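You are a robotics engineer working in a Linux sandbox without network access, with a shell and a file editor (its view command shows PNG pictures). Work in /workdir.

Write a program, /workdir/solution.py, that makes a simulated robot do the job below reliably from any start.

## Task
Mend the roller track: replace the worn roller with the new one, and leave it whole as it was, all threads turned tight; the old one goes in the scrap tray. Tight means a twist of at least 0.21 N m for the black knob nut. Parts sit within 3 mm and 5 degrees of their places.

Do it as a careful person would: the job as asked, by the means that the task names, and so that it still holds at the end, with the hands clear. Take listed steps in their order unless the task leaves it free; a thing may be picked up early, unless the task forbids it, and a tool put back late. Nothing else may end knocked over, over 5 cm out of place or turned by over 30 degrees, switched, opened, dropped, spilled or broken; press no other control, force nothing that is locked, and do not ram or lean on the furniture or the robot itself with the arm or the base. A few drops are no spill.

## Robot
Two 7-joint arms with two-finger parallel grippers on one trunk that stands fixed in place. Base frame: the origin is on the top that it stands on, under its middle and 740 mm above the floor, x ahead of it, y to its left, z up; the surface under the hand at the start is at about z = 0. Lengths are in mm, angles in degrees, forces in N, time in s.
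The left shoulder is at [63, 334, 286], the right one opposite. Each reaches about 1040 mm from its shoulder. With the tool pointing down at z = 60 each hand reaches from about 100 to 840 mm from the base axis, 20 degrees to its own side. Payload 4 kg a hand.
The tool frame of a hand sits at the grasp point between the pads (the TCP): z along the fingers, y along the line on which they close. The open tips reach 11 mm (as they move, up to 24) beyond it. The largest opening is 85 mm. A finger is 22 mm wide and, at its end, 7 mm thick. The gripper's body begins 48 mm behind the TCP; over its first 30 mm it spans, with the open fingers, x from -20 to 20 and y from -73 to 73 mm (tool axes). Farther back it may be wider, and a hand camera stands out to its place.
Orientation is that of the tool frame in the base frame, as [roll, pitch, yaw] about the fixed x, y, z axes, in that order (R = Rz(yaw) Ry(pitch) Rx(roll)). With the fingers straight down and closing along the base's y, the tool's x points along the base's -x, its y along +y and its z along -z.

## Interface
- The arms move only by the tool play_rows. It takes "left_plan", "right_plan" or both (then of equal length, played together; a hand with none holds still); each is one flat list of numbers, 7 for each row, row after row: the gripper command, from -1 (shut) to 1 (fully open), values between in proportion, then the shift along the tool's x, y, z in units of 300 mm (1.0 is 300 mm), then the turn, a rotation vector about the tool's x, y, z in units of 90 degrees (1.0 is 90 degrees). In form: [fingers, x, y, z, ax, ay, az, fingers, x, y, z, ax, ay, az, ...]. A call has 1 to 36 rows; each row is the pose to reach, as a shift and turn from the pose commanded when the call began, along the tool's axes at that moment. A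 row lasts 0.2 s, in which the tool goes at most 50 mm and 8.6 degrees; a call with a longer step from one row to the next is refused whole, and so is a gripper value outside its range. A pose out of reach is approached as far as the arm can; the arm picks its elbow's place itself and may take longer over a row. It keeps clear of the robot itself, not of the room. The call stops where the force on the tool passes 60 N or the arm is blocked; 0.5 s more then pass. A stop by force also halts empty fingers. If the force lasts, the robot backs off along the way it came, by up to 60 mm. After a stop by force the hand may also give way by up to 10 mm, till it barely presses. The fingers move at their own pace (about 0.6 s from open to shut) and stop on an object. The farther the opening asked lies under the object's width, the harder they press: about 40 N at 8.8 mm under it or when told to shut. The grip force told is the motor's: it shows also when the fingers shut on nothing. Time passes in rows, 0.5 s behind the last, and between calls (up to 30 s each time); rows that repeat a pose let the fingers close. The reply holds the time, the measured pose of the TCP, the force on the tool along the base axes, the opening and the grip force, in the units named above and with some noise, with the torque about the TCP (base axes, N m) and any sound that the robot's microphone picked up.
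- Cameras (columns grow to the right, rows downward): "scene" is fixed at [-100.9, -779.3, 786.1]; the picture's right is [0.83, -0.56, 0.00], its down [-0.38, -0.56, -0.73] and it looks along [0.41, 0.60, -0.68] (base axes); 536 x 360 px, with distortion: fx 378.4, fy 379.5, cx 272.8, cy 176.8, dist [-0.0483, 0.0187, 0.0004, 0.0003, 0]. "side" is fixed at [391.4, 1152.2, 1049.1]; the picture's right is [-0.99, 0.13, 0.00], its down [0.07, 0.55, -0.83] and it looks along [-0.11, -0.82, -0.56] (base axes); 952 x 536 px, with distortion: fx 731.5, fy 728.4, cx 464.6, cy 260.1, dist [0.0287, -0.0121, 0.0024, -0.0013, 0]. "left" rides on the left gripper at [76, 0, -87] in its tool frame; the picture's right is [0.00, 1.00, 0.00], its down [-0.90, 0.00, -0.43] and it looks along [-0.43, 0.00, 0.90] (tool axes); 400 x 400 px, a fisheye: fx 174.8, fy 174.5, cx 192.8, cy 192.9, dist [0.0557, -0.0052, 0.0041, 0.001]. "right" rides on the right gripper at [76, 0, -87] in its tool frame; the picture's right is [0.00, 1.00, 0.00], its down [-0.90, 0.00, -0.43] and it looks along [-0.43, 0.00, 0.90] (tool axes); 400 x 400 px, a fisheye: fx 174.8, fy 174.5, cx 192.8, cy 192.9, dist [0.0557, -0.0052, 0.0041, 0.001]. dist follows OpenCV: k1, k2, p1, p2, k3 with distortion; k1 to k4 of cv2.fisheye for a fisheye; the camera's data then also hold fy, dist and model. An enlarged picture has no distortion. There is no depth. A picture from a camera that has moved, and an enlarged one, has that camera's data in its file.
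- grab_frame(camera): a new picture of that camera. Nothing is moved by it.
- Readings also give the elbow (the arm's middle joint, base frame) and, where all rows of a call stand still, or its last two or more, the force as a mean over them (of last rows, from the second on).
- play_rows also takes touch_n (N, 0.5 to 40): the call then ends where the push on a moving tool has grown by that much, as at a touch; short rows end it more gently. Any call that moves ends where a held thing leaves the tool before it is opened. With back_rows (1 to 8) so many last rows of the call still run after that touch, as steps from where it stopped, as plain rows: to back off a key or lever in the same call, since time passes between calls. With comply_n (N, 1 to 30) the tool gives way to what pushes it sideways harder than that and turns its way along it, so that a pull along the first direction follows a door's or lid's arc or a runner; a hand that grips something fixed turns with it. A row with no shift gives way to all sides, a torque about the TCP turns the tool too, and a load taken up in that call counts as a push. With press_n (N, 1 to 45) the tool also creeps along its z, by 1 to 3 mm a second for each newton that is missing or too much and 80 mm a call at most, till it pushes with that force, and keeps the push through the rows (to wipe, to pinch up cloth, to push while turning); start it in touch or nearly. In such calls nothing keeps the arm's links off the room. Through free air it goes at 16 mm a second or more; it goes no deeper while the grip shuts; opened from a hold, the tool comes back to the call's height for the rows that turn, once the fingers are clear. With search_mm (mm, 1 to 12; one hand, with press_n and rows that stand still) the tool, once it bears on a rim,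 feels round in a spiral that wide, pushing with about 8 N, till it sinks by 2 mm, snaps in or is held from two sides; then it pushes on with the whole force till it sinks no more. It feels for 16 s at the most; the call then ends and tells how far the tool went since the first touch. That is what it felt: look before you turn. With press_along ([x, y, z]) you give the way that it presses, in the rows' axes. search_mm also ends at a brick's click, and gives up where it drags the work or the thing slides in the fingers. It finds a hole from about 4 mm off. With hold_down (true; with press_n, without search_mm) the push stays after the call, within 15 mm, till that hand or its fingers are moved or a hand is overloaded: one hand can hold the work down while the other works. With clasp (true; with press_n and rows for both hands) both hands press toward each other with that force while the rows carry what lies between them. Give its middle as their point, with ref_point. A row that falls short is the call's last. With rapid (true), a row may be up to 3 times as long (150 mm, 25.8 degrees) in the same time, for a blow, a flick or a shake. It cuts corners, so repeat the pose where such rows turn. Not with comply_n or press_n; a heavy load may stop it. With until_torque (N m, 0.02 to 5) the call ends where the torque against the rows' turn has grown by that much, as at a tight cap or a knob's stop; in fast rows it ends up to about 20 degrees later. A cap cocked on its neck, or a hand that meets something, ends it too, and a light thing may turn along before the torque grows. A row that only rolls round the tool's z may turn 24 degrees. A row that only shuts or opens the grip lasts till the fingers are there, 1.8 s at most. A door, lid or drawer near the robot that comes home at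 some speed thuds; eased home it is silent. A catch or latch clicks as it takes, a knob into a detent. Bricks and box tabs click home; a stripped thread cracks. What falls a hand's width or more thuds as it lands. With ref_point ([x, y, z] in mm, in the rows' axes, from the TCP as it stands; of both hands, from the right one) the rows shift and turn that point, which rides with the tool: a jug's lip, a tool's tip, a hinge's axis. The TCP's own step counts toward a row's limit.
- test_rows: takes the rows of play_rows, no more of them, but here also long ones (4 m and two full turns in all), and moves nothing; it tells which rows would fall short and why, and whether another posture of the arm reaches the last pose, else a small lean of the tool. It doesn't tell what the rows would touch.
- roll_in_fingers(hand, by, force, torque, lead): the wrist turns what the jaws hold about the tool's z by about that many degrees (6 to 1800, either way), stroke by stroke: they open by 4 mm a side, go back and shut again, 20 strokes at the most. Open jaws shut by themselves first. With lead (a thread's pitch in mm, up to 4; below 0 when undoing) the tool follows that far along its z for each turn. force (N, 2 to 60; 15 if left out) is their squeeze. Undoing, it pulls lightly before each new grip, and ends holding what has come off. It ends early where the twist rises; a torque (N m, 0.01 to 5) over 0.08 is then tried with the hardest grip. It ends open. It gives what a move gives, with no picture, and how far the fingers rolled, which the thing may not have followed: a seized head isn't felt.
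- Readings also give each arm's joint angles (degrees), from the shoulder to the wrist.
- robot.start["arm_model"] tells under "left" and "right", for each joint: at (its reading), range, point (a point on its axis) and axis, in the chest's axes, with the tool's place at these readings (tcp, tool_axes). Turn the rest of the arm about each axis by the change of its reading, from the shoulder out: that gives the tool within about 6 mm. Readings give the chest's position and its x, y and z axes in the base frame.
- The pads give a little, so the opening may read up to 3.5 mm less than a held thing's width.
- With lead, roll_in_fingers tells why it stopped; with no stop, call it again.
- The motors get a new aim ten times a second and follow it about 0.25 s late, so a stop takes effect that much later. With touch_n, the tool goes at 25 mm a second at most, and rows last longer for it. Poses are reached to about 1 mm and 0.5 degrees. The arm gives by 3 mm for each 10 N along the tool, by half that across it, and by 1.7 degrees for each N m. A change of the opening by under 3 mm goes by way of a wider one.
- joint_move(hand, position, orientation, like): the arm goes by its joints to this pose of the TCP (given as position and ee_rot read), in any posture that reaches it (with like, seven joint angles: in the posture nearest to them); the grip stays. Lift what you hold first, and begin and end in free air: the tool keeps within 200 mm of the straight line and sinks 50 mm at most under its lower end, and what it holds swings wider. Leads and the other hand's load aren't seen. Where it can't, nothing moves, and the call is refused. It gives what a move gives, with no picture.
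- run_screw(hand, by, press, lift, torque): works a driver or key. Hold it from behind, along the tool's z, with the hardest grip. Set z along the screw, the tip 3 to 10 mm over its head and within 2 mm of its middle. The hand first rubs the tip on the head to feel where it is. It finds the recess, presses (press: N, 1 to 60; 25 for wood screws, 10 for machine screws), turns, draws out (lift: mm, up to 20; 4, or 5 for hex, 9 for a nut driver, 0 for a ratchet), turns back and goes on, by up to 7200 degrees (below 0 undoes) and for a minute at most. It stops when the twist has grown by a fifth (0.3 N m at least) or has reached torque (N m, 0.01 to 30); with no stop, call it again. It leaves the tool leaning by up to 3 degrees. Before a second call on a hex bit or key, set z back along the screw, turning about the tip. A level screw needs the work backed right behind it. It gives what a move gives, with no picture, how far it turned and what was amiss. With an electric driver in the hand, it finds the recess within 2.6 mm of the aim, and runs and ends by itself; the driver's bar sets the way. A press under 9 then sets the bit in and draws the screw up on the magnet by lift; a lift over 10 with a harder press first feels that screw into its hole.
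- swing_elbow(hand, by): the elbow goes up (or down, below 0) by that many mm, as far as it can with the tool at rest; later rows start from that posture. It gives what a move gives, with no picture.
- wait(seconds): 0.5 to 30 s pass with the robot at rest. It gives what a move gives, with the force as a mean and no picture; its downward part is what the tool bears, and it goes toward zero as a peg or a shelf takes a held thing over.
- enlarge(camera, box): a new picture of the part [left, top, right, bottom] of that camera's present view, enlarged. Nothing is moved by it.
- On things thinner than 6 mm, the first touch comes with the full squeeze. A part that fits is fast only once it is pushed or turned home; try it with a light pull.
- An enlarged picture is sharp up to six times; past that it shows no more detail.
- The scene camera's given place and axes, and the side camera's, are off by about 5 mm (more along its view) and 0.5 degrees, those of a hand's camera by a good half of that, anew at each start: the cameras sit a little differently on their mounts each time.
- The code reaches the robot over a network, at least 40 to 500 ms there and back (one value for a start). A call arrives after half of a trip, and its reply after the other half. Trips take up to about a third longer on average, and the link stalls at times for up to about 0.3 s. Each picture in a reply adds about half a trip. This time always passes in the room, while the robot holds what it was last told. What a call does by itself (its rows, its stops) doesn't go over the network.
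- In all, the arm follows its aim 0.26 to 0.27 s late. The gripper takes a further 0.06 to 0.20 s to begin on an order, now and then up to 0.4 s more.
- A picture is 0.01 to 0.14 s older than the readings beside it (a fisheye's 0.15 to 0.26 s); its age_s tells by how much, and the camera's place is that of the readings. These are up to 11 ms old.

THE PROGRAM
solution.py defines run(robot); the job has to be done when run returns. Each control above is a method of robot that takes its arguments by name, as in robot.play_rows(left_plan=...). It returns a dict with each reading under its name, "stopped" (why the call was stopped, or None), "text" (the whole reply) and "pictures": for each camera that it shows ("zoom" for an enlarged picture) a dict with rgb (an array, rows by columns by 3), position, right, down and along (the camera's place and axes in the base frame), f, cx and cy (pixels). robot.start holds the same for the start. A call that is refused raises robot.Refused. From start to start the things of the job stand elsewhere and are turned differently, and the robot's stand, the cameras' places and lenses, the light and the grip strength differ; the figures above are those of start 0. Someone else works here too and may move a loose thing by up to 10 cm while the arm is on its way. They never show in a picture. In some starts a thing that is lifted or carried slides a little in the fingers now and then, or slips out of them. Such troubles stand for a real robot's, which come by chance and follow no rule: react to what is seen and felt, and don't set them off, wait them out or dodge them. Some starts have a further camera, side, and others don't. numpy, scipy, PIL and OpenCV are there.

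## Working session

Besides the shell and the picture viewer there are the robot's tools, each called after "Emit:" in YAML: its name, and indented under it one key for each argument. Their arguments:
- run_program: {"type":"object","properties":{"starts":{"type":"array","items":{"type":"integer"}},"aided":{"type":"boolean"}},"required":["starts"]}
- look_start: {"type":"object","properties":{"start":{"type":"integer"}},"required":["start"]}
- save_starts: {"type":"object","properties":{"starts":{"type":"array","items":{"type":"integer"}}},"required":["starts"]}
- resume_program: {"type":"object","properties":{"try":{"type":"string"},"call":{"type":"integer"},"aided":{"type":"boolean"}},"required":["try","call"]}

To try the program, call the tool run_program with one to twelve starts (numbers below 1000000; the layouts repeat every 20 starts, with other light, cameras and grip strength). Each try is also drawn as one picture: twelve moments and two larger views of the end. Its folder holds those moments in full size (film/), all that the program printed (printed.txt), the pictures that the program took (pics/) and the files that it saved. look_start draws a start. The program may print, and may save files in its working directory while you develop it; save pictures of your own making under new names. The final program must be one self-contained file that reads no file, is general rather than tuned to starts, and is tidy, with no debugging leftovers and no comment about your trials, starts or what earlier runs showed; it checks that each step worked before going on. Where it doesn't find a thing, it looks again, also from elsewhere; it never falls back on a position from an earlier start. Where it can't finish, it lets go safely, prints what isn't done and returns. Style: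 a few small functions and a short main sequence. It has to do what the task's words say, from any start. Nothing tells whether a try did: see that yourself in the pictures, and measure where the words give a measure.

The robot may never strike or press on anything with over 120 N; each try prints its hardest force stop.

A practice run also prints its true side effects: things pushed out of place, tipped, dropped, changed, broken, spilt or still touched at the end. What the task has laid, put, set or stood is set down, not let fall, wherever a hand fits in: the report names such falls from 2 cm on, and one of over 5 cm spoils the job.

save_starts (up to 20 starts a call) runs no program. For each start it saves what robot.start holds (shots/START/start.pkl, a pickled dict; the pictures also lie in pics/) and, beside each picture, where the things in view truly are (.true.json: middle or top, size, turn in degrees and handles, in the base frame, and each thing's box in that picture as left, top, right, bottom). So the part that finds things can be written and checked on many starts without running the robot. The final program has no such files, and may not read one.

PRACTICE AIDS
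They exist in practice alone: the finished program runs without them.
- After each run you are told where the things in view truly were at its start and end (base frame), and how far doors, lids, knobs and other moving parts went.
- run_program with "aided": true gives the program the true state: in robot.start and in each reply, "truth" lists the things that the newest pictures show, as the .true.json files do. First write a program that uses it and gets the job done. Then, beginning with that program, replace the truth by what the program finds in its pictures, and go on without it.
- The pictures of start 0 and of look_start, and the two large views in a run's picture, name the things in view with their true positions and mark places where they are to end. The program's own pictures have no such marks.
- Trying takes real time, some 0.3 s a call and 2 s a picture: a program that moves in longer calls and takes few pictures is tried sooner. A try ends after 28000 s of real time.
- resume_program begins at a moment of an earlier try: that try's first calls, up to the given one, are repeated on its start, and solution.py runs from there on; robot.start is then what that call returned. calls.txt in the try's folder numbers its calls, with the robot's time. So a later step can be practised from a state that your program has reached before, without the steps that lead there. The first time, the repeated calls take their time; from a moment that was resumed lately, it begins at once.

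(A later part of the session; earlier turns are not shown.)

```bash
cd /workdir; cat dev/src/b_vision.py
```

```text
# ---------------------------------------------------------------- the things, as drawn on the leaflet

def ramp(value, zero, one):
    return np.clip((value - zero) / (one - zero), 0, 1)


def chroma(rgb):
    """Log ratios of red and of blue to green, which hardly change with the light."""
    light = np.log(rgb + 4.0)
    return light[..., 0] - light[..., 1], light[..., 2] - light[..., 1]


def yellow(rgb):
    r, b = chroma(rgb)
    return ramp(b, -0.22, -0.42) * ramp(r, 0.55, 0.4)


def blue(rgb):
    return ramp(chroma(rgb)[1], 0.32, 0.45)


def red(rgb):
    r, b = chroma(rgb)
    return ramp(r, 0.25, 0.4) * ramp(b, -0.5, -0.35)


def dull(rgb):
    r, b = chroma(rgb)
    return ramp(r, -0.28, -0.16) * ramp(abs(b), 0.4, 0.28) * ramp(rgb.max(axis=-1), 150, 110)


@dataclass
class Kind:
    size: tuple
    colour: Callable
    solids: list                # corner points of the convex pieces that show in the kind's colour
    holes: tuple = ()           # middles of the holes in its top
    levels: tuple = ()          # heights of its middle where it may lie: on the table, in its places, on the track
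    depth: float = 0.0          # how far below its middle the fingertips reach when they grip it


RAIL_Y, RAIL_Z, KNOB_Z, ROLLER_Z = 68.0, 54.0, 69.5, 36.0
HOLE = 6.5
SLOTS = np.arange(-125, 126, 50)
TRACK = Kind((320, 154, 16), yellow, [box(320, 18, 16) + (0, y, 0) for y in (-RAIL_Y, RAIL_Y)],
             [(x, y, 8) for x in (-100, 100) for y in (-RAIL_Y, RAIL_Y)])
RAIL = Kind((320, 18, 16), yellow, [box(320, 18, 16)], [(-100, 0, 8), (100, 0, 8)], (8, RAIL_Z), depth=4)
KNOB = Kind((28, 28, 15), dull, [ring(28) + (0, 0, 7.5)], [(0, 0, 7.5)], (7.5, 57, KNOB_Z + 6), depth=5)
ROLLER = Kind((141, 28, 28), blue, [np.vstack([ring(27.7)[:, ::-1] + (x, 0, 0) for x in (-57, 57)])], (),
              (14, 28, ROLLER_Z, 56), depth=8)
WORN = Kind(ROLLER.size, dull, ROLLER.solids, (), (14, 18, 56), depth=8)
TRAY = Kind((180, 110, 35), red, [box(180, 110, 0) + (0, 0, 17.5)], (), (17.5,))


# ---------------------------------------------------------------- seeing

CELL = 4
GRID = np.dstack(np.meshgrid(np.arange(-200.0, 800, CELL), np.arange(-1100.0, 1100, CELL), indexing="ij"))


def grid_at(z):
    return np.dstack([GRID, np.full(GRID.shape[:2], z)])


class View:
    """A picture with its camera."""

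    def __init__(self, picture, correction=np.eye(4), gap=0.0):
        self.lens, self.rgb, self.gap = picture, picture["rgb"].astype(np.float32), gap
        axes = Rotation.from_matrix(np.column_stack([picture[axis] for axis in ("right", "down", "along")]))
        self.pose = motion(np.r_[picture["position"], axes.as_rotvec(degrees=True)]) @ correction

    def project(self, points):
        """Pixels of points in the base frame, and whether the camera has a free view that way."""
        x, y, z = np.moveaxis(apply(inverse(self.pose), points), -1, 0)
        k, off_axis = self.lens["dist"], np.hypot(x, y) + 1e-9
        angle = np.arctan2(off_axis, z)
        if self.lens.get("model") == "fisheye":
            x, y = np.array([x, y]) * angle * np.polyval([*k[::-1], 1], angle ** 2) / off_axis
            gripper = (y > 0.04) & (abs(x) < 0.3 + 1.2 * y)
            between_fingers = (y < 0.48) & (abs(x) < self.gap / 330)
            seen = (angle < 1.05) & (between_fingers | ~gripper)
        else:
            z = np.maximum(z, 1.0)
            x, y = np.array([x, y]) * np.polyval([k[1], k[0], 1], (off_axis / z) ** 2) / z
            seen = angle < 0.75
        pixels = np.stack([self.lens["cx"] + self.lens["f"] * x, self.lens["cy"] + self.lens["fy"] * y], axis=-1)
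        return pixels, seen & ((pixels > 1) & (pixels < np.array(self.rgb.shape[1::-1]) - 2)).all(axis=-1)

    def sample(self, pixels):
        return cv2.remap(self.rgb, pixels.astype(np.float32), None, cv2.INTER_LINEAR)

    def from_above(self, z):
        """The colours on the table's grid at height z, and the cells that the picture shows."""
        pixels, seen = self.project(grid_at(z))
        return self.sample(pixels), seen


def outline(view, kind, pose):
    """Points along a thing's silhouette and holes, the way it runs there and whether it is a hole's rim."""
    loops, points, ways, rims = [], [], [], []
    for solid in kind.solids:
        rays = apply(pose, solid) - view.pose[:3, 3]
        flat = rays[:, :2] / np.maximum(-rays[:, 2:], 1.0)
        loops.append((solid[cv2.convexHull(flat.astype(np.float32), returnPoints=False).ravel()], False))
    for corners, rim in loops + [(ring(HOLE)[::-2] + hole, True) for hole in kind.holes]:
        for a, b in zip(corners, np.roll(corners, -1, axis=0)):
            way, count = (b - a) / np.linalg.norm(b - a), int(np.clip(np.linalg.norm(b - a) / 2, 1, 40))
            if abs(way[0]) > 0.9 or a[2] + b[2] > -6 or pose[2, 3] > 70:     # else a support may hide this end
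                points += [a + (b - a) * (k + 0.5) / count for k in range(count)]
                ways += [way] * count
                rims += [rim] * count
    return np.array(points), np.array(ways), np.array(rims)


def edges(view, kind, pose, reach):
    """Looks across the expected outline, reach pixels each way, for the place where the thing's colour ends.

    Gives the outline's points in view, their normals in the picture, the pixels found, whether one was found, and
    whether the outline runs across the thing there.
    """
    points, ways, rims = outline(view, kind, pose)
    pixels, seen = view.project(apply(pose, points))
    normals = (view.project(apply(pose, points + 0.5 * ways))[0] - pixels)[:, ::-1] * (-1, 1)
    normals /= np.linalg.norm(normals, axis=1, keepdims=True) + 1e-9
    steps = np.arange(-reach - 2, reach + 2.1, 0.5)
    profile = view.sample(pixels[:, None] + steps[:, None] * normals[:, None])
    inside, light = kind.colour(profile), profile.sum(axis=2) + 1
    slope = np.linalg.norm(profile[:, 5:-3] - profile[:, 3:-5], axis=2)
    darker = ramp(light[:, 8:] / light[:, :-8], 0.9, 0.7) * rims[:, None]
    gate, steps = inside[:, :-8] * np.maximum(1 - inside[:, 8:], darker), steps[4:-4]
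    peak = steps[np.argmax(slope * gate * np.exp(-(steps / reach) ** 2), axis=1)]
    near = np.abs(steps - peak[:, None]) <= 1.5
    weights = slope ** 2 * near + 1e-6
    pixels += normals * ((weights * steps).sum(axis=1) / weights.sum(axis=1))[:, None]
    found, across = (gate * near).max(axis=1) > 0.4, abs(ways[:, 0]) < 0.7
    return [column[seen] for column in (points, normals, pixels, found, across)]


def fit(views, kind, pose, spread, mount_spread=(0,) * 6):
    """Lays a thing's outline onto the pictures.

    The spreads tell how far the thing's pose and the camera's mounting may be off (shift, then turn). Gives the
    pose, the correction to the camera, and the share of the outline that the pictures bear out, along the thing or
    across it, whichever is less.
    """
    spreads = np.r_[spread, mount_spread] * np.repeat((1, kind is not KNOB, 1, 1), 3)
    free, values = spreads > 0, np.zeros(np.count_nonzero(spreads))
    cameras = [view.pose for view in views]

    def settle(values):
        change = np.zeros(12)
        change[free] = values * spreads[free]
        for view, camera in zip(views, cameras):
            view.pose = camera @ motion(change[6:])
        return pose @ motion(change[:6]), motion(change[6:])

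    def misfit(values):
        placed = settle(values)[0]
        return np.concatenate([((view.project(apply(placed, points))[0] - pixels) * normals).sum(axis=1) * found
                               for view, (points, normals, pixels, found, _) in zip(views, matches)])

    def softened(values):
        errors = misfit(values)
        return np.r_[errors / (1 + (errors * 8 / reach) ** 2) ** 0.3, values]

    for reach in (12, 12, 8, 5, 3, 3):
        matches = [edges(view, kind, settle(values)[0], reach) for view in views]
        values = least_squares(softened, values, max_nfev=12).x
    found, across = (np.concatenate([match[k] for match in matches]) for k in (3, 4))
    good = found & (np.abs(misfit(values)) < 1.2)
    return (*settle(values), min(good[group].sum() / max(group.sum(), 6) for group in (across, ~across)))


def candidates(views, kind, z):
    """Level poses at height z where the pictures show a patch of the kind's colour and shape, best first."""
    layers = [view.from_above(z + np.vstack(kind.solids)[:, 2].mean()) for view in views]
    evidence = np.max([kind.colour(rgb) * seen for rgb, seen in layers], axis=0).astype(np.float32)
    yaws, scores, half = np.arange(0, 1 if kind is KNOB else 180, 4), [], int(kind.size[0] / CELL / 1.6) + 8
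    for yaw in yaws:
        shape = np.zeros((2 * half + 1,) * 2, np.uint8)
        for solid in kind.solids:
            corners = (apply(frame(yaw=yaw), solid)[:, 1::-1] / CELL + half) * 16
            cv2.fillConvexPoly(shape, cv2.convexHull(corners.astype(np.int32)), 1, shift=4)
        rim = cv2.dilate(shape, np.ones((11, 11))) - cv2.dilate(shape, np.ones((5, 5)))
        scores.append(cv2.filter2D(evidence, -1, shape / shape.sum() - rim / rim.sum()))
    best, turn = np.max(scores, axis=0), np.argmax(scores, axis=0)
    peaks = np.argwhere((best == cv2.dilate(best, np.ones((9, 9)))) & (best > 0.35))
    return [frame((*GRID[i, j], z), yaws[turn[i, j]]) for i, j in sorted(peaks, key=lambda p: -best[tuple(p)])]
```

```bash
cd /workdir; cat dev/src/c_room.py dev/src/d_arm.py
```

```text
class Room:
    """How high things stand on the table, to find free places and clear ways."""

    def __init__(self, views, track):
        along, across, _ = np.moveaxis(abs(apply(inverse(track), grid_at(0))), -1, 0)
        beyond = apply(inverse(track), grid_at(0))[..., 1] - 95
        layers = [(np.dstack(chroma(rgb)), seen) for rgb, seen in (view.from_above(0) for view in views)]
        beside = (along < 400) & (across > 85) & (across < 200) & (beyond < 0)
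        table = np.median(np.vstack([tint[seen & beside] for tint, seen in layers]), axis=0)
        bare = [seen & (np.linalg.norm(tint - table, axis=2) < 0.4 * np.linalg.norm(table)) for tint, seen in layers]
        taken = cv2.medianBlur(np.uint8(~np.any(bare, axis=0)), 3)
        leaflet = cv2.morphologyEx(taken & (beyond > 0), cv2.MORPH_OPEN, np.ones((25, 25)))
        x, y = np.moveaxis(GRID, -1, 0)
        self.top = np.max([np.where(taken, np.where(along < 470, 50, 120), -50),
                           np.where((along < 165) & (across < 82), 78, -50),
                           np.where(leaflet, np.minimum(1.4 * beyond, 270), -50),
                           np.where((x < 82) & (abs(y) < 35), 105, -50),                    # the robot's bracket,
                           np.where(np.hypot(x, y) < 52, 400, -50),                         # its pole
                           np.where(np.hypot(x - 60, abs(y) - 330) < 50, 400, -50)], axis=0)    # and its arms' feet
        self.widened = {}

    def clear(self, points, radii, margin):
        """Which of these balls stay above the things on the table and margin mm away from them."""
        cells = np.clip(np.round((points[..., :2] - GRID[0, 0]) / CELL).astype(int), 0, np.array(self.top.shape) - 1)
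        tops = np.zeros(points.shape[:-1])
        for k, radius in enumerate(radii):
            size = 2 * round((radius + margin) / CELL) + 1
            if size not in self.widened:
                disc = cv2.getStructuringElement(cv2.MORPH_ELLIPSE, (size, size))
                self.widened[size] = cv2.dilate(self.top.astype(np.float32), disc)
            tops[..., k] = self.widened[size][cells[..., k, 0], cells[..., k, 1]]
        return points[..., 2] - radii > tops


# ---------------------------------------------------------------- the arm

DOWN = frame(roll=180)
WRIST = (0, 0, -310)
OPEN, SHUT = 38.0, 0.0
HAND = np.array([(0, -23, 13, 11), (0, 23, 13, 11), (0, -33, -22, 16), (0, 33, -22, 16), (0, -36, -62, 20),
                 (0, 36, -62, 20), (76, 0, -90, 22), (-58, 0, -95, 24), (0, 0, -120, 46), (0, 0, -200, 46),
                 (0, 0, -280, 46)], float)     # balls (x, y, z, radius) that fill the hand


def grip(kind, heading=0.0, lean=0.0, offset=0.0):
    """The tool's pose in a part's frame: the camera toward heading, the wrist leaning that way."""
    slant = np.sin(np.radians(lean))
    tips = frame((offset - 10 * slant, 0, 11 * abs(slant) - kind.depth), pitch=lean)
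    return frame(yaw=heading) @ tips @ frame((0, 0, 23.5)) @ DOWN


class Arm:
    """One arm. Rows count from the pose last commanded, which no reading tells, so it is followed here as aim."""

    def __init__(self, robot, side):
        self.robot, self.side, self.reading = robot, side, robot.start
        self.shoulder = np.array([60, 330 if side == "left" else -330, 285.0])
        self.aim, self.checks, self.opening = self.pose, 1, 85.0
        self.correction = np.eye(4)

    def read(self, name):
        return np.array(self.reading[f"{self.side}_{name}"], float)

    @property
    def pose(self):
        return frame(self.read("position"), *self.read("ee_rot")[::-1])

    def look(self):
        return View(self.robot.grab_frame(camera=self.side)["pictures"][self.side], self.correction)

    def azimuth(self, point):
        return np.degrees(np.arctan2(point[..., 1] - self.shoulder[1], point[..., 0] - self.shoulder[0]))

    def wrist_fits(self, wrists, heading):
        """Whether the elbow and the last joint are well inside their ranges."""
        span = np.linalg.norm(wrists - self.shoulder, axis=-1)
        return (span > 248) & (span < 715) & (abs(wrap(heading - self.azimuth(wrists))) < 150)

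    def comfortable(self, *poses):
        return all(self.wrist_fits(apply(pose, WRIST), yaw_of(pose)) for pose in poses)

    def coordinates(self, pose):
        """Position, heading, lean and tilt, with the heading counted the way the last joint can turn."""
        angles = Rotation.from_matrix((pose @ DOWN)[:3, :3]).as_euler("ZYX", degrees=True)
        outward = self.azimuth(apply(pose, WRIST))
        return np.r_[pose[:3, 3], outward + wrap(angles[0] - outward), angles[1:]]

    def way(self, *corners, step=35):
        """Poses, one for each row, that lead from the first corner through the others."""
        poses = []
        for a, b in itertools.pairwise(map(self.coordinates, corners)):
            count = int(max(np.linalg.norm((b - a)[:3]) / step, abs(b - a)[3:].sum() / 8)) + 1
            poses += [frame(c[:3], *c[3:]) @ DOWN for c in np.linspace(a, b, count + 1)[1:]]
        return poses

    def plan(self, poses, openings):
        rows, turn = [], np.zeros(3)
        for pose, opening in zip(poses, openings):
            shift, short = np.split(vector_of(inverse(self.aim) @ pose), 2)
            long = short * (1 - 360 / max(np.linalg.norm(short), 1e-6))
            turn = min(short, long, key=lambda option: np.linalg.norm(option - turn))
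            rows.append([opening / 42.5 - 1, *shift / 300, *turn / 90])
        return {f"{self.side}_plan": np.round(rows, 6).ravel().tolist()}

    def reaches(self, poses):
        poses = poses[::-(len(poses) // 36 + 1)][::-1]
        return "every row is in reach" in self.robot.test_rows(**self.plan(poses, [self.opening] * 36))["text"]

    def follow(self, poses, openings=None, **options):
        """Plays the poses as rows. Gives False if something stopped the arm."""
        openings = openings or [self.opening] * len(poses)
        for k in range(0, len(poses), 36):
            self.reading = self.robot.play_rows(**self.plan(poses[k:k + 36], openings[k:]), **options)
            self.aim, self.opening = poses[k:k + 36][-1], openings[k:k + 36][-1]
            if self.reading["stopped"] or "press_n" in options:
                self.aim, self.checks = self.pose, 1
                return not self.reading["stopped"]
        return True

    def glide(self, poses):
        """Follows poses through free air, and lets the reading at the end trim the aim."""
        arrived = self.follow(poses + poses[-1:])
        if not arrived or distance(self.aim, self.pose) > 8:
            self.aim, self.checks = self.pose, 1
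            raise Unfinished("the arm did not get where it was sent")
        self.checks = min(self.checks + 1, 6)
        self.aim = self.aim @ motion(vector_of(inverse(self.aim) @ self.pose) / self.checks)

    def move(self, goal, step=35):
        self.glide(self.way(self.aim, goal, step=step))

    def feel(self, goal, force, step=5):
        """Moves slowly and stops at a touch. Gives False if there was one."""
        return self.follow(self.way(self.aim, goal, step=step), touch_n=force)

    def feel_for_hole(self):
        down = (self.aim[:3, :3].T @ (0, 0, -1)).tolist()
        self.follow([self.aim] * 3, press_n=8, search_mm=4, press_along=down)

    def fingers(self, opening):
        self.follow([self.aim], [opening])

    def holds(self, kind):
        return -5 < self.read("finger_gap") - kind.size[1] < 2.5

    def twist(self, centre, count):
        """The torque against tightening about the upright axis through centre, as a mean of several readings."""
        torques = []
        for _ in range(count):
            self.reading = self.robot.wait(seconds=0.5)
            lever = (self.read("position") - centre) / 1000
            torques.append((self.read("ft_torque") + np.cross(lever, self.read("contact_force")))[2])
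        return np.mean(torques)

    def unfold(self, pose):
        """Rises, then goes by the joints to a pose, with the elbow up."""
        self.follow([raised(self.aim, z) for z in np.linspace(0, max(380 - self.aim[2, 3], 0), 6)], [OPEN] * 6)
        sign = 1 if self.side == "right" else -1
        outward, heading = self.azimuth(pose[:3, 3]), self.coordinates(pose)[3]
        self.reading = self.robot.joint_move(
            hand=self.side, position=pose[:3, 3].tolist(),
            orientation=Rotation.from_matrix(pose[:3, :3]).as_euler("xyz", degrees=True).tolist(),
            like=[sign * outward, 10, 0, 95, 0, 75, sign * (heading - outward)])
        self.aim, self.checks = pose, 6
```

```bash
cd /workdir; cat dev/src/e_job.py dev/src/z_debug.py
```

```text
# ---------------------------------------------------------------- handling the parts

CARRY_Z = 100.0         # the height of a carried part's middle: just above the knobs
THREAD = 6.0            # how far a knob stands above its seat where its thread begins
TIGHT = 0.33            # N m; well above the 0.21 asked for


@dataclass(eq=False)
class Part:
    name: str
    kind: Kind
    pose: np.ndarray
    home: np.ndarray = None     # its place in the track
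    seated: bool = True         # whether it is there now
    turns: float = 0.0          # degrees that a knob took to come off


def holds_for(kind):
    """Ways to hold a part, with what each costs: upright and in the middle is best."""
    if kind is KNOB:
        ways = itertools.product(range(0, 360, 45), (0, 15, 25, 32), (0,))
    elif kind is RAIL:
        ways = itertools.product((0, 180), (0, 15, 25, 32, 37), (0, 50))
    else:
        ways = itertools.product((0, 180), (0, 12, 20, -12), (0,))
    return [(6 * abs(lean) + 4 * offset, grip(kind, heading, lean, offset)) for heading, lean, offset in ways]


def symmetries(kind):
    """Turns that leave a part looking the same, with what each costs. A rail goes back the way round it was."""
    if kind is KNOB:
        return [(0, frame(yaw=yaw)) for yaw in range(0, 360, 45)]
    if kind is RAIL:
        return [(0, frame())]
    return [(10 * abs(roll), frame(yaw=yaw, roll=roll)) for yaw in (0, 180) for roll in (0, -20, 20)]


def balls(kind, hold):
    """Balls in the tool's frame that fill the hand and the part in it."""
    length, width, _ = kind.size
    spine = apply(inverse(hold), np.outer(np.linspace(-1, 1, 11), ((length - width) / 2 + 12 * (width > 20), 0, 0)))
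    return np.vstack([HAND, np.c_[spine, np.full(11, width / 2)]])


def above(pose, hold):
    """The tool's pose at carrying height over a part's pose."""
    return raised(pose, max(CARRY_Z - pose[2, 3], 20)) @ hold


def sweep(start, centre, angles):
    """Poses that turn a grip about the upright axis through centre. An upright hand only has to roll."""
    if start[2, 2] < -0.999:
        return [start @ frame(yaw=-angle) for angle in angles]
    return [frame(centre, angle) @ frame(-centre) @ start for angle in angles]


def steps(first, last, step):
    return np.linspace(first, last, int(abs(last - first) / step) + 2)[1:]


class Bench:
    """The working arm and what it knows of the things on the table."""

    def __init__(self, arm, track):
        self.arm, self.track, self.room, self.parts, self.tray = arm, track, None, [], None

    # ---- getting about

    def route(self, start, goal, shape=HAND):
        """A way for the hand that is in reach and keeps clear of things, or None."""
        (x0, y0, z0), (x1, y1, z1) = start[:3, 3], goal[:3, 3]
        z = max(z0, z1)
        ends = frame((0, 0, z - z0)) @ start, frame((0, 0, z - z1)) @ goal
        for via in ([], [(x1, y0)], [(x0, y1)], [(self.track[0, 3] + 50, y) for y in (y0, y1)]):
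            corners = [frame((x - x1, y - y1, 0)) @ ends[1] for x, y in via]
            poses = self.arm.way(start, ends[0], *corners, ends[1], goal, step=30)
            inner = [pose for pose in poses if min(distance(pose, end) for end in (start, *ends, goal)) > 35]
            if self.arm.comfortable(*poses) and (self.room is None or not inner or self.room.clear(
                    np.array([apply(pose, shape[:, :3]) for pose in inner]), shape[:, 3], 8).all()):
                return poses
        return None

    def travel(self, goal):
        """Takes the empty hand to a pose, high above the table if there is no low way."""
        start = self.arm.aim
        high = [raised(pose, max(260 - pose[2, 3], 0)) for pose in (start, goal)]
        self.arm.glide(self.route(start, goal) or self.arm.way(start, *high, goal))

    def viewpoint(self, along, across, z, turn=0.0):
        """An upright pose over a point given in the track's frame, drawn into the arm's easy reach."""
        offset = (apply(self.track, (along, across, 0)) - self.arm.shoulder)[:2]
        offset *= np.clip(np.linalg.norm(offset), 215, 560) / np.linalg.norm(offset)
        position = np.r_[self.arm.shoulder[:2] + offset, z]
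        return frame(position, self.arm.azimuth(position) + turn) @ DOWN

    def views_from(self, viewpoints):
        views = []
        for pose in viewpoints:
            self.travel(pose)
            views.append(self.arm.look())
        return views

    def survey(self, wide=False):
        """Looks over the table, from nearby or also from farther out, and maps what stands on it."""
        spots = [(-230, 0, 300), (0, -20, 300), (230, 0, 300)]
        if wide:
            spots += [(400, -60, 330, -60), (100, 60, 330, 70), (-100, 60, 330, -70), (-400, -60, 330, 60)]
        viewpoints = [self.viewpoint(*spot) for spot in spots]
        if not wide and distance(viewpoints[-1], self.arm.aim) < distance(viewpoints[0], self.arm.aim):
            viewpoints.reverse()
        views = self.views_from(viewpoints)
        self.room = Room(views, self.track)
        return views

    # ---- finding things

    def calibrate(self):
        """Finds the track exactly, and with it how the hand's camera really sits. Gives a view from above."""
        views = self.views_from([self.viewpoint(0, -15, z, turn) for z, turn in
                                 ((300, 0), (165, -90), (165, 90), (165, 0))])
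        self.track, self.arm.correction, support = fit(views, TRACK, self.track, (20, 20, 0.3, 0, 0, 5),
                                                       (4, 4, 4, 0.4, 0.4, 0.4))
        if support < 0.5:
            raise Unfinished("the track's rails could not be made out")
        return views[-1]

    def search(self, kind, near=None):
        """Looks over the table for a loose thing, the likeliest or the nearest to where it was. Gives its pose."""
        others = [part.pose for part in self.parts if part.kind is kind and part.pose is not near]
        z, spread = (33, (8, 8, 0, 0, 0, 8)) if kind is TRAY else (kind.size[2] * 0.7, (8, 8, 12, 0, 2, 8))
        for wide in (False, True):
            views = self.survey(wide)
            found = [pose for pose in candidates(views, kind, z)[:20]
                     if all(np.hypot(*(pose - other)[:2, 3]) > 22 for other in others)]
            for guess in found if near is None else sorted(found, key=lambda pose: distance(pose, near)):
                if near is not None and abs(wrap(yaw_of(guess) - yaw_of(near))) > 90:
                    guess = guess @ frame(yaw=180)
                pose, _, support = fit(views, kind, guess, spread)
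                if support > 0.35:
                    return pose
        return None

    def measure(self, kind, guess, spread):
        """Fits a thing in a new picture from where the hand is. Gives its pose, or None if it is not there."""
        pose, _, support = fit([self.arm.look()], kind, guess, spread)
        return pose if support > 0.4 else None

    # ---- planning

    def free_spots(self, part, hold):
        """Poses on the bare table for a part held in this way, nearest first."""
        level = frame((0, 0, part.kind.size[2] / 2), yaw_of(part.pose))
        shape, tool = balls(part.kind, hold), level @ hold
        spots = grid_at(0)[::3, ::3].reshape(-1, 3)
        spots = spots[self.arm.wrist_fits(spots + apply(tool, WRIST), yaw_of(tool))]
        spots = spots[apply(inverse(self.track), spots)[:, 1] < RAIL_Y + 10]
        for margin, cost in ((22, 0), (8, 300)):
            free = spots[self.room.clear(spots[:, None] + apply(tool, shape[:, :3]), shape[:, 3], margin).all(axis=1)]
            free = free[np.argsort(np.linalg.norm(free - part.pose[:3, 3], axis=1))]
            yield from ((cost, frame(spot) @ level) for spot in free[np.r_[0:4, 4:400:12][np.r_[0:4, 4:400:12] < len(free)]])

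    def choose(self, part, places, holds):
        """The plainest way to take a part to one of the places: its pose as gripped, the hold and the place."""
        options = []
        for cost, hold in holds:
            sources = [(extra, part.pose @ turn) for extra, turn in symmetries(part.kind)
                       if self.arm.comfortable(part.pose @ turn @ hold)]
            for fee, target in places(part, hold) if sources else ():
                if self.arm.comfortable(target @ hold):
                    options += [(cost + extra + fee + self.effort(source @ hold, target @ hold), source, hold, target)
                                for extra, source in sources]
        for _, source, hold, target in sorted(options, key=lambda option: option[0]):
            start = above(source, hold)
            poses = self.route(start, above(target, hold), balls(part.kind, hold))
            if poses and self.arm.reaches(self.arm.way(self.arm.aim, raised(start, 120), step=150)
                                          + [source @ hold, start, *poses, target @ hold]):
                return source, hold, target
        raise Unfinished(f"there is no way to move the {part.name}")

    def effort(self, pick, place):
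        twisted = [abs(wrap(yaw_of(pose) - self.arm.azimuth(pose[:3, 3]))) for pose in (pick, place)]
        return distance(pick, place) + abs(wrap(yaw_of(pick) - yaw_of(place))) + sum(twisted) / 2

    def strokes(self, knob):
        """The grip in the middle of a stroke on a knob's stud, its lean, and half of the stroke's angle."""
        outward = self.arm.azimuth(knob.home[:3, 3]) - yaw_of(knob.home)
        for lean in (0, 10, 15, 20, 25, 30, 35):
            poses = {angle: knob.home @ grip(KNOB, outward + angle, lean) for angle in range(-140, 141, 10)}
            half = min([abs(angle) - 10 for angle, pose in poses.items() if not self.arm.comfortable(pose)]
                       + [70 if lean else 140])
            there = self.arm.way(self.arm.aim, raised(poses[0], 120), step=150)
            if half >= 60 and self.arm.reaches(there + [poses[a] for a in (*range(0, half + 1, 10), 0, -half)]):
                return poses[0], lean, half
        raise Unfinished(f"the {knob.name} is out of reach")

    # ---- gripping and letting go

    def grasp(self, part, pick):
        """Goes down onto a part and shuts the fingers. Gives whether they hold it."""
        self.arm.feel(pick, force=6)
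        if distance(self.arm.pose, pick) < 3.5:
            self.arm.fingers(SHUT)
            if self.arm.holds(part.kind):
                return True
        self.let_go()
        return False

    def let_go(self):
        self.arm.fingers(OPEN)
        self.arm.move(raised(self.arm.aim, max(125 - self.arm.aim[2, 3], 30)), step=20)

    def pick_up(self, part, source, hold):
        """Takes a last look at a loose part, grips it and lifts it. Gives whether it is in the hand."""
        self.travel(above(source, hold))
        if not part.seated:
            seen = self.measure(part.kind, part.pose, (10, 10, 0, 0, 0, 0 if part.kind is KNOB else 10))
            if seen is None:
                part.pose = self.search(part.kind, part.pose)
                if part.pose is None:
                    raise Unfinished(f"the {part.name} was not found")
                return False
            source, moved, part.pose = seen @ inverse(part.pose) @ source, distance(seen, part.pose), seen
            if moved > 12:
                return False
            self.arm.move(above(source, hold))
        if not self.grasp(part, source @ hold):
            part.seated = False
            return False
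        return self.lift(part, above(source, hold))

    def lift(self, part, goal):
        part.seated = False
        if self.arm.feel(goal, force=20) and self.arm.holds(part.kind):
            return True
        self.let_go()
        return False

    def deliver(self, part, hold, target, snug):
        """Carries the held part to target and sets it down. Gives whether it got there."""
        arm, goal = self.arm, above(target, hold)
        arm.glide(self.route(arm.aim, goal, balls(part.kind, hold)) or arm.way(arm.aim, goal, step=25))
        for attempt in range(3):
            part.pose = arm.pose @ inverse(hold)
            if not arm.holds(part.kind):
                break
            seen = self.measure(part.kind, part.pose, (5, 0.3, 5, 0, 5, 0.3))
            if seen is not None and part.kind is not KNOB and attempt:
                hold = inverse(seen) @ arm.pose
            if self.lower(part, hold, target, snug):
                part.pose = target
                self.let_go()
                return True
            arm.move(above(target, hold), step=15)
        self.let_go()
        return False

    def lower(self, part, hold, target, snug):
        """Lowers the held part till it rests; if it is to fit snugly and sits on a rim, feels for the hole."""
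        arm = self.arm
        arm.move(above(target, hold))
        arm.feel(raised(target, -5) @ hold, force=4, step=3)
        for _ in range(3 if snug else 0):
            if arm.holds(part.kind) and (arm.pose - target @ hold)[2, 3] > 4:
                arm.feel_for_hole()
        return arm.holds(part.kind) and (arm.pose - target @ hold)[2, 3] < 4

    def bring(self, part, places, snug=False):
        """Moves a part to one of the places, and starts over if it is lost or misses on the way."""
        for _ in range(8):
            source, hold, target = self.choose(part, places, holds_for(part.kind))
            if self.pick_up(part, source, hold) and self.deliver(part, hold, target, snug):
                return
        raise Unfinished(f"the {part.name} could not be moved")

    # ---- the steps of the job

    def set_aside(self, part):
        self.survey()
        self.bring(part, self.free_spots)

    def unscrew(self, knob):
        """Turns a knob, stroke by stroke, till a light pull lifts it, and sets it on the table."""
        self.survey()
        arm, centre = self.arm, knob.home[:3, 3]
        middle, lean, half = self.strokes(knob)
        holds = [(0, grip(KNOB, heading, lean)) for heading in range(0, 360, 45)]
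        _, hold, target = self.choose(knob, self.free_spots, holds)
        start, step = sweep(middle, centre, [-half])[0], 8.4 if lean else 23.5
        self.travel(raised(start, CARRY_Z - KNOB_Z))
        if not self.grasp(knob, start):
            raise Unfinished(f"the {knob.name} could not be gripped")
        while knob.turns < 360 * 2 * THREAD:
            turn = [start, *sweep(start, centre, steps(0, 2 * half, step))]
            back = turn[::-1] if knob.turns else []
            arm.follow(back + turn + [raised(turn[-1], 5)] * 2, [OPEN] * len(back) + [SHUT] * (len(turn) + 2))
            knob.turns += 2 * half
            if (arm.aim - arm.pose)[2, 3] < 2 and arm.holds(KNOB):
                break
            start = raised(start, 2 * half / 360)
        else:
            raise Unfinished(f"the {knob.name} did not come off")
        if not (self.lift(knob, raised(arm.aim, CARRY_Z - KNOB_Z - THREAD - 5))
                and self.deliver(knob, hold, target, snug=False)):
            self.bring(knob, self.free_spots)

    def scrap(self, part):
        self.bring(part, lambda *_: [(0, raised(self.tray, 18 - self.tray[2, 3]))])

    def put_back(self, part):
        """Seats a rail or the new roller in the track and checks that it lies there."""
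        for _ in range(3):
            self.bring(part, lambda *_: [(0, part.home)], snug=True)
            seen = self.measure(part.kind, part.home, (5, 5, 0, 0, 0, 3))
            if seen is not None and distance(seen, part.home) < 3:
                part.seated = True
                return
        raise Unfinished(f"the {part.name} does not sit in its place")

    def screw_on(self, knob):
        """Sets a knob on its stud, runs it down and feels its way up to the tightening torque."""
        self.bring(knob, lambda *_: [(0, raised(knob.home, THREAD))], snug=True)
        arm, centre = self.arm, knob.home[:3, 3]
        middle, lean, half = self.strokes(knob)
        turned, nudges = 0.0, 0
        self.travel(raised(sweep(middle, centre, [half])[0], CARRY_Z - KNOB_Z))
        while turned < knob.turns + 720:
            start = raised(sweep(middle, centre, [half])[0], max(THREAD - 0.5 - turned / 360, 0))
            if not self.grasp(knob, start):
                break
            angle = 0.0
            while angle < 2 * half - 6:
                near_seat = turned + 2 * half > knob.turns - 2 * half - 90
                step = 6 if near_seat or nudges else 8.4 if lean else 23.5
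                poses = sweep(start, centre, -steps(angle, angle + 5.9 if nudges else 2 * half, step))
                stopped = not arm.follow(poses, until_torque=0.3)
                angle = arm.coordinates(start)[3] - arm.coordinates(arm.pose)[3]
                twist = arm.twist(centre, 2) if nudges else 0
                if twist > TIGHT and arm.twist(centre, 4) > TIGHT - 0.03:
                    self.let_go()
                    if turned + angle < knob.turns - 2 * half - 360:
                        raise Unfinished(f"the {knob.name} jams on its thread")
                    knob.seated = True
                    return
                nudges = 4 if stopped or twist > 0.1 else max(nudges - 1, 0)
            turned += angle
            arm.follow([arm.aim, *sweep(start, centre, -steps(angle, 0, 8.4 if lean else 23.5))], [OPEN] * 99)
        raise Unfinished(f"the {knob.name} does not tighten")


# ---------------------------------------------------------------- the job

def set_up(robot):
    """Finds the track, parks the farther arm and takes stock of the parts with the nearer one."""
    found = candidates([View(picture) for picture in robot.start["pictures"].values()], TRACK, RAIL_Z + 4)
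    if not found:
        raise Unfinished("the track was not found")
    track = raised(found[0], -4)
    arm, other = sorted((Arm(robot, side) for side in ("left", "right")), key=lambda arm: abs(arm.shoulder[1] - track[1, 3]))
    if track[:2, 1] @ track[:2, 3] < 0:
        track = track @ frame(yaw=180)
    bench = Bench(arm, track)
    sign = np.sign(other.shoulder[1])
    other.unfold(frame((160, 680 * sign, 400), 75 * sign) @ DOWN)
    arm.unfold(bench.viewpoint(0, -15, 330))
    view = bench.calibrate()
    track = bench.track
    knobs, rails = [], []
    for name, y in (("near", -RAIL_Y), ("far", RAIL_Y)):
        home = track @ frame((0, y, KNOB_Z - RAIL_Z))
        knobs.append(Part(f"{name} knob", KNOB, home, home))
        home = track @ frame((0, y, 0))
        rails.append(Part(f"{name} rail", RAIL, home, home))
    slots = [track @ frame((x, 0, ROLLER_Z - RAIL_Z), 90) for x in SLOTS]
    tops = np.linspace((-45, 0, 10), (45, 0, 10), 20)
    blues = [blue(view.sample(view.project(apply(slot, tops))[0][None])).mean() for slot in slots]
    slot = slots[int(np.argmin(blues))]
    worn = Part("worn roller", WORN, slot, slot)
    bench.parts = [*knobs, *rails, worn, *(Part("roller", ROLLER, pose) for pose in slots if pose is not slot)]
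    new = Part("new roller", ROLLER, bench.search(ROLLER), slot, seated=False)
    bench.tray = bench.search(TRAY)
    bench.parts.append(new)
    return bench, knobs, rails, worn, new


def run(robot):
    bench, knobs, rails, worn, new = set_up(robot)
    for knob, rail in zip(knobs, rails):
        bench.unscrew(knob)
        bench.set_aside(rail)
    bench.scrap(worn)
    bench.put_back(new)
    for knob, rail in zip(knobs[::-1], rails[::-1]):
        bench.put_back(rail)
        bench.screw_on(knob)
    bench.travel(bench.viewpoint(0, 0, 300))

# ======================= DEV ONLY =======================
import pickle, functools, traceback
np.set_printoptions(precision=1, suppress=True, linewidth=200)
_S = dict(n=0, arm=None, truth=None, depth=0)
def _pp(p): return 'None' if p is None else str(np.r_[p[:3, 3], Rotation.from_matrix(p[:3, :3]).as_euler('ZYX', degrees=True)])
def _t(): return '%6.1f' % (_S['arm'].reading['time_s'] if _S['arm'] else 0)
def _look(self):
    r = self.robot.grab_frame(camera=self.side); _S['truth'] = r.get('truth'); _S['n'] += 1
    pickle.dump(dict(pic=r['pictures'][self.side], truth=r.get('truth'), corr=self.correction, tool=self.pose, gap=self.read('finger_gap')), open('v%03d.pkl' % _S['n'], 'wb'))
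    return View(r['pictures'][self.side], self.correction)
Arm.look = _look
_follow = Arm.follow
def _f(self, poses, openings=None, **o):
    _S['arm'] = self
    ok = _follow(self, poses, openings, **o); r = self.reading; n = self.side
    snd = [l for l in r['text'].split('\n') if 'sound' in l or 'hear' in l]
    if o or not ok or snd or VERBOSE:
        print(_t(), '   f', len(poses), list(o), self.coordinates(self.pose), 'lag', (poses[-1] - self.pose)[:3, 3], 'F', r[n + '_contact_force'], 'Tz', r[n + '_ft_torque'][2], 'gap', r[n + '_finger_gap'], (r['stopped'] or '')[:60], snd or '')
    return ok
Arm.follow = _f
VERBOSE = False
_fit = fit
def fit(views, kind, pose, spread, mount_spread=(0,) * 6):
    out = _fit(views, kind, pose, spread, mount_spread)
    names = {id(RAIL): 'guide rail', id(KNOB): 'black knob nut', id(ROLLER): 'roller', id(WORN): 'worn roller', id(TRAY): 'scrap tray'}
    T = [t for t in _S['truth'] or [] if t['name'] == names.get(id(kind)) and 'centre' in t]
    t = min(T, key=lambda t: np.linalg.norm(t['centre'] - out[0][:3, 3])) if T else None
    print(_t(), '  fit v%03d' % _S['n'], names.get(id(kind), 'track'), 'guess', _pp(pose), '->', _pp(out[0]), 'sup %.2f' % out[2], t and ('TRUE', t['centre'], t['yaw'], t['tilt']), vector_of(out[1]).round(2).tolist() if any(mount_spread) else '')
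    return out
def _trace(cls, name, show=None):
    f = getattr(cls, name)
    @functools.wraps(f)
    def g(self, *a, **k):
        label = a[0].name if a and isinstance(a[0], Part) else ''
        if show is None: print(_t(), '>', name, label)
        out = f(self, *a, **k)
        if show: print(_t(), ' ', name, label, show(self, a, out))
        return out
    setattr(cls, name, g)
for _n in ('unscrew', 'set_aside', 'scrap', 'put_back', 'screw_on', 'survey'): _trace(Bench, _n)
_trace(Bench, 'choose', lambda s, a, o: 'pick %s place %s target %s' % (s.arm.coordinates(o[0] @ o[1]), s.arm.coordinates(o[2] @ o[1]), _pp(o[2])))
_trace(Bench, 'strokes', lambda s, a, o: o[1:])
_trace(Bench, 'search', lambda s, a, o: _pp(o))
for _n in ('pick_up', 'deliver', 'lower', 'lift'): _trace(Bench, _n, lambda s, a, o: o)
_trace(Arm, 'twist', lambda s, a, o: '%.2f' % o)
_reaches = Arm.reaches
def _r(self, poses):
    ok = _reaches(self, poses)
    if not ok:
        q = poses[::-(len(poses) // 36 + 1)][::-1]
        print('     unreachable', self.coordinates(poses[-1]), len(q), self.robot.test_rows(**self.plan(q, [self.opening] * 36))['text'][:260].replace('\n', ' '))
    return ok
Arm.reaches = _r
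_lift = Bench.lift
def _l(self, part, goal):
    if part.kind is not KNOB: self.measure(part.kind, self.arm.pose @ inverse(self.arm.aim) @ (part.pose), (5, 0.3, 5, 0, 5, 0.3))
    return _lift(self, part, goal)
Bench.lift = _l
_run = run
def run(robot):
    try: _run(robot)
    except Exception: print(traceback.format_exc()[-900:]); msg = 'FAILED'
    else: msg = 'END'
    print(' ' * 2500 + msg)
```

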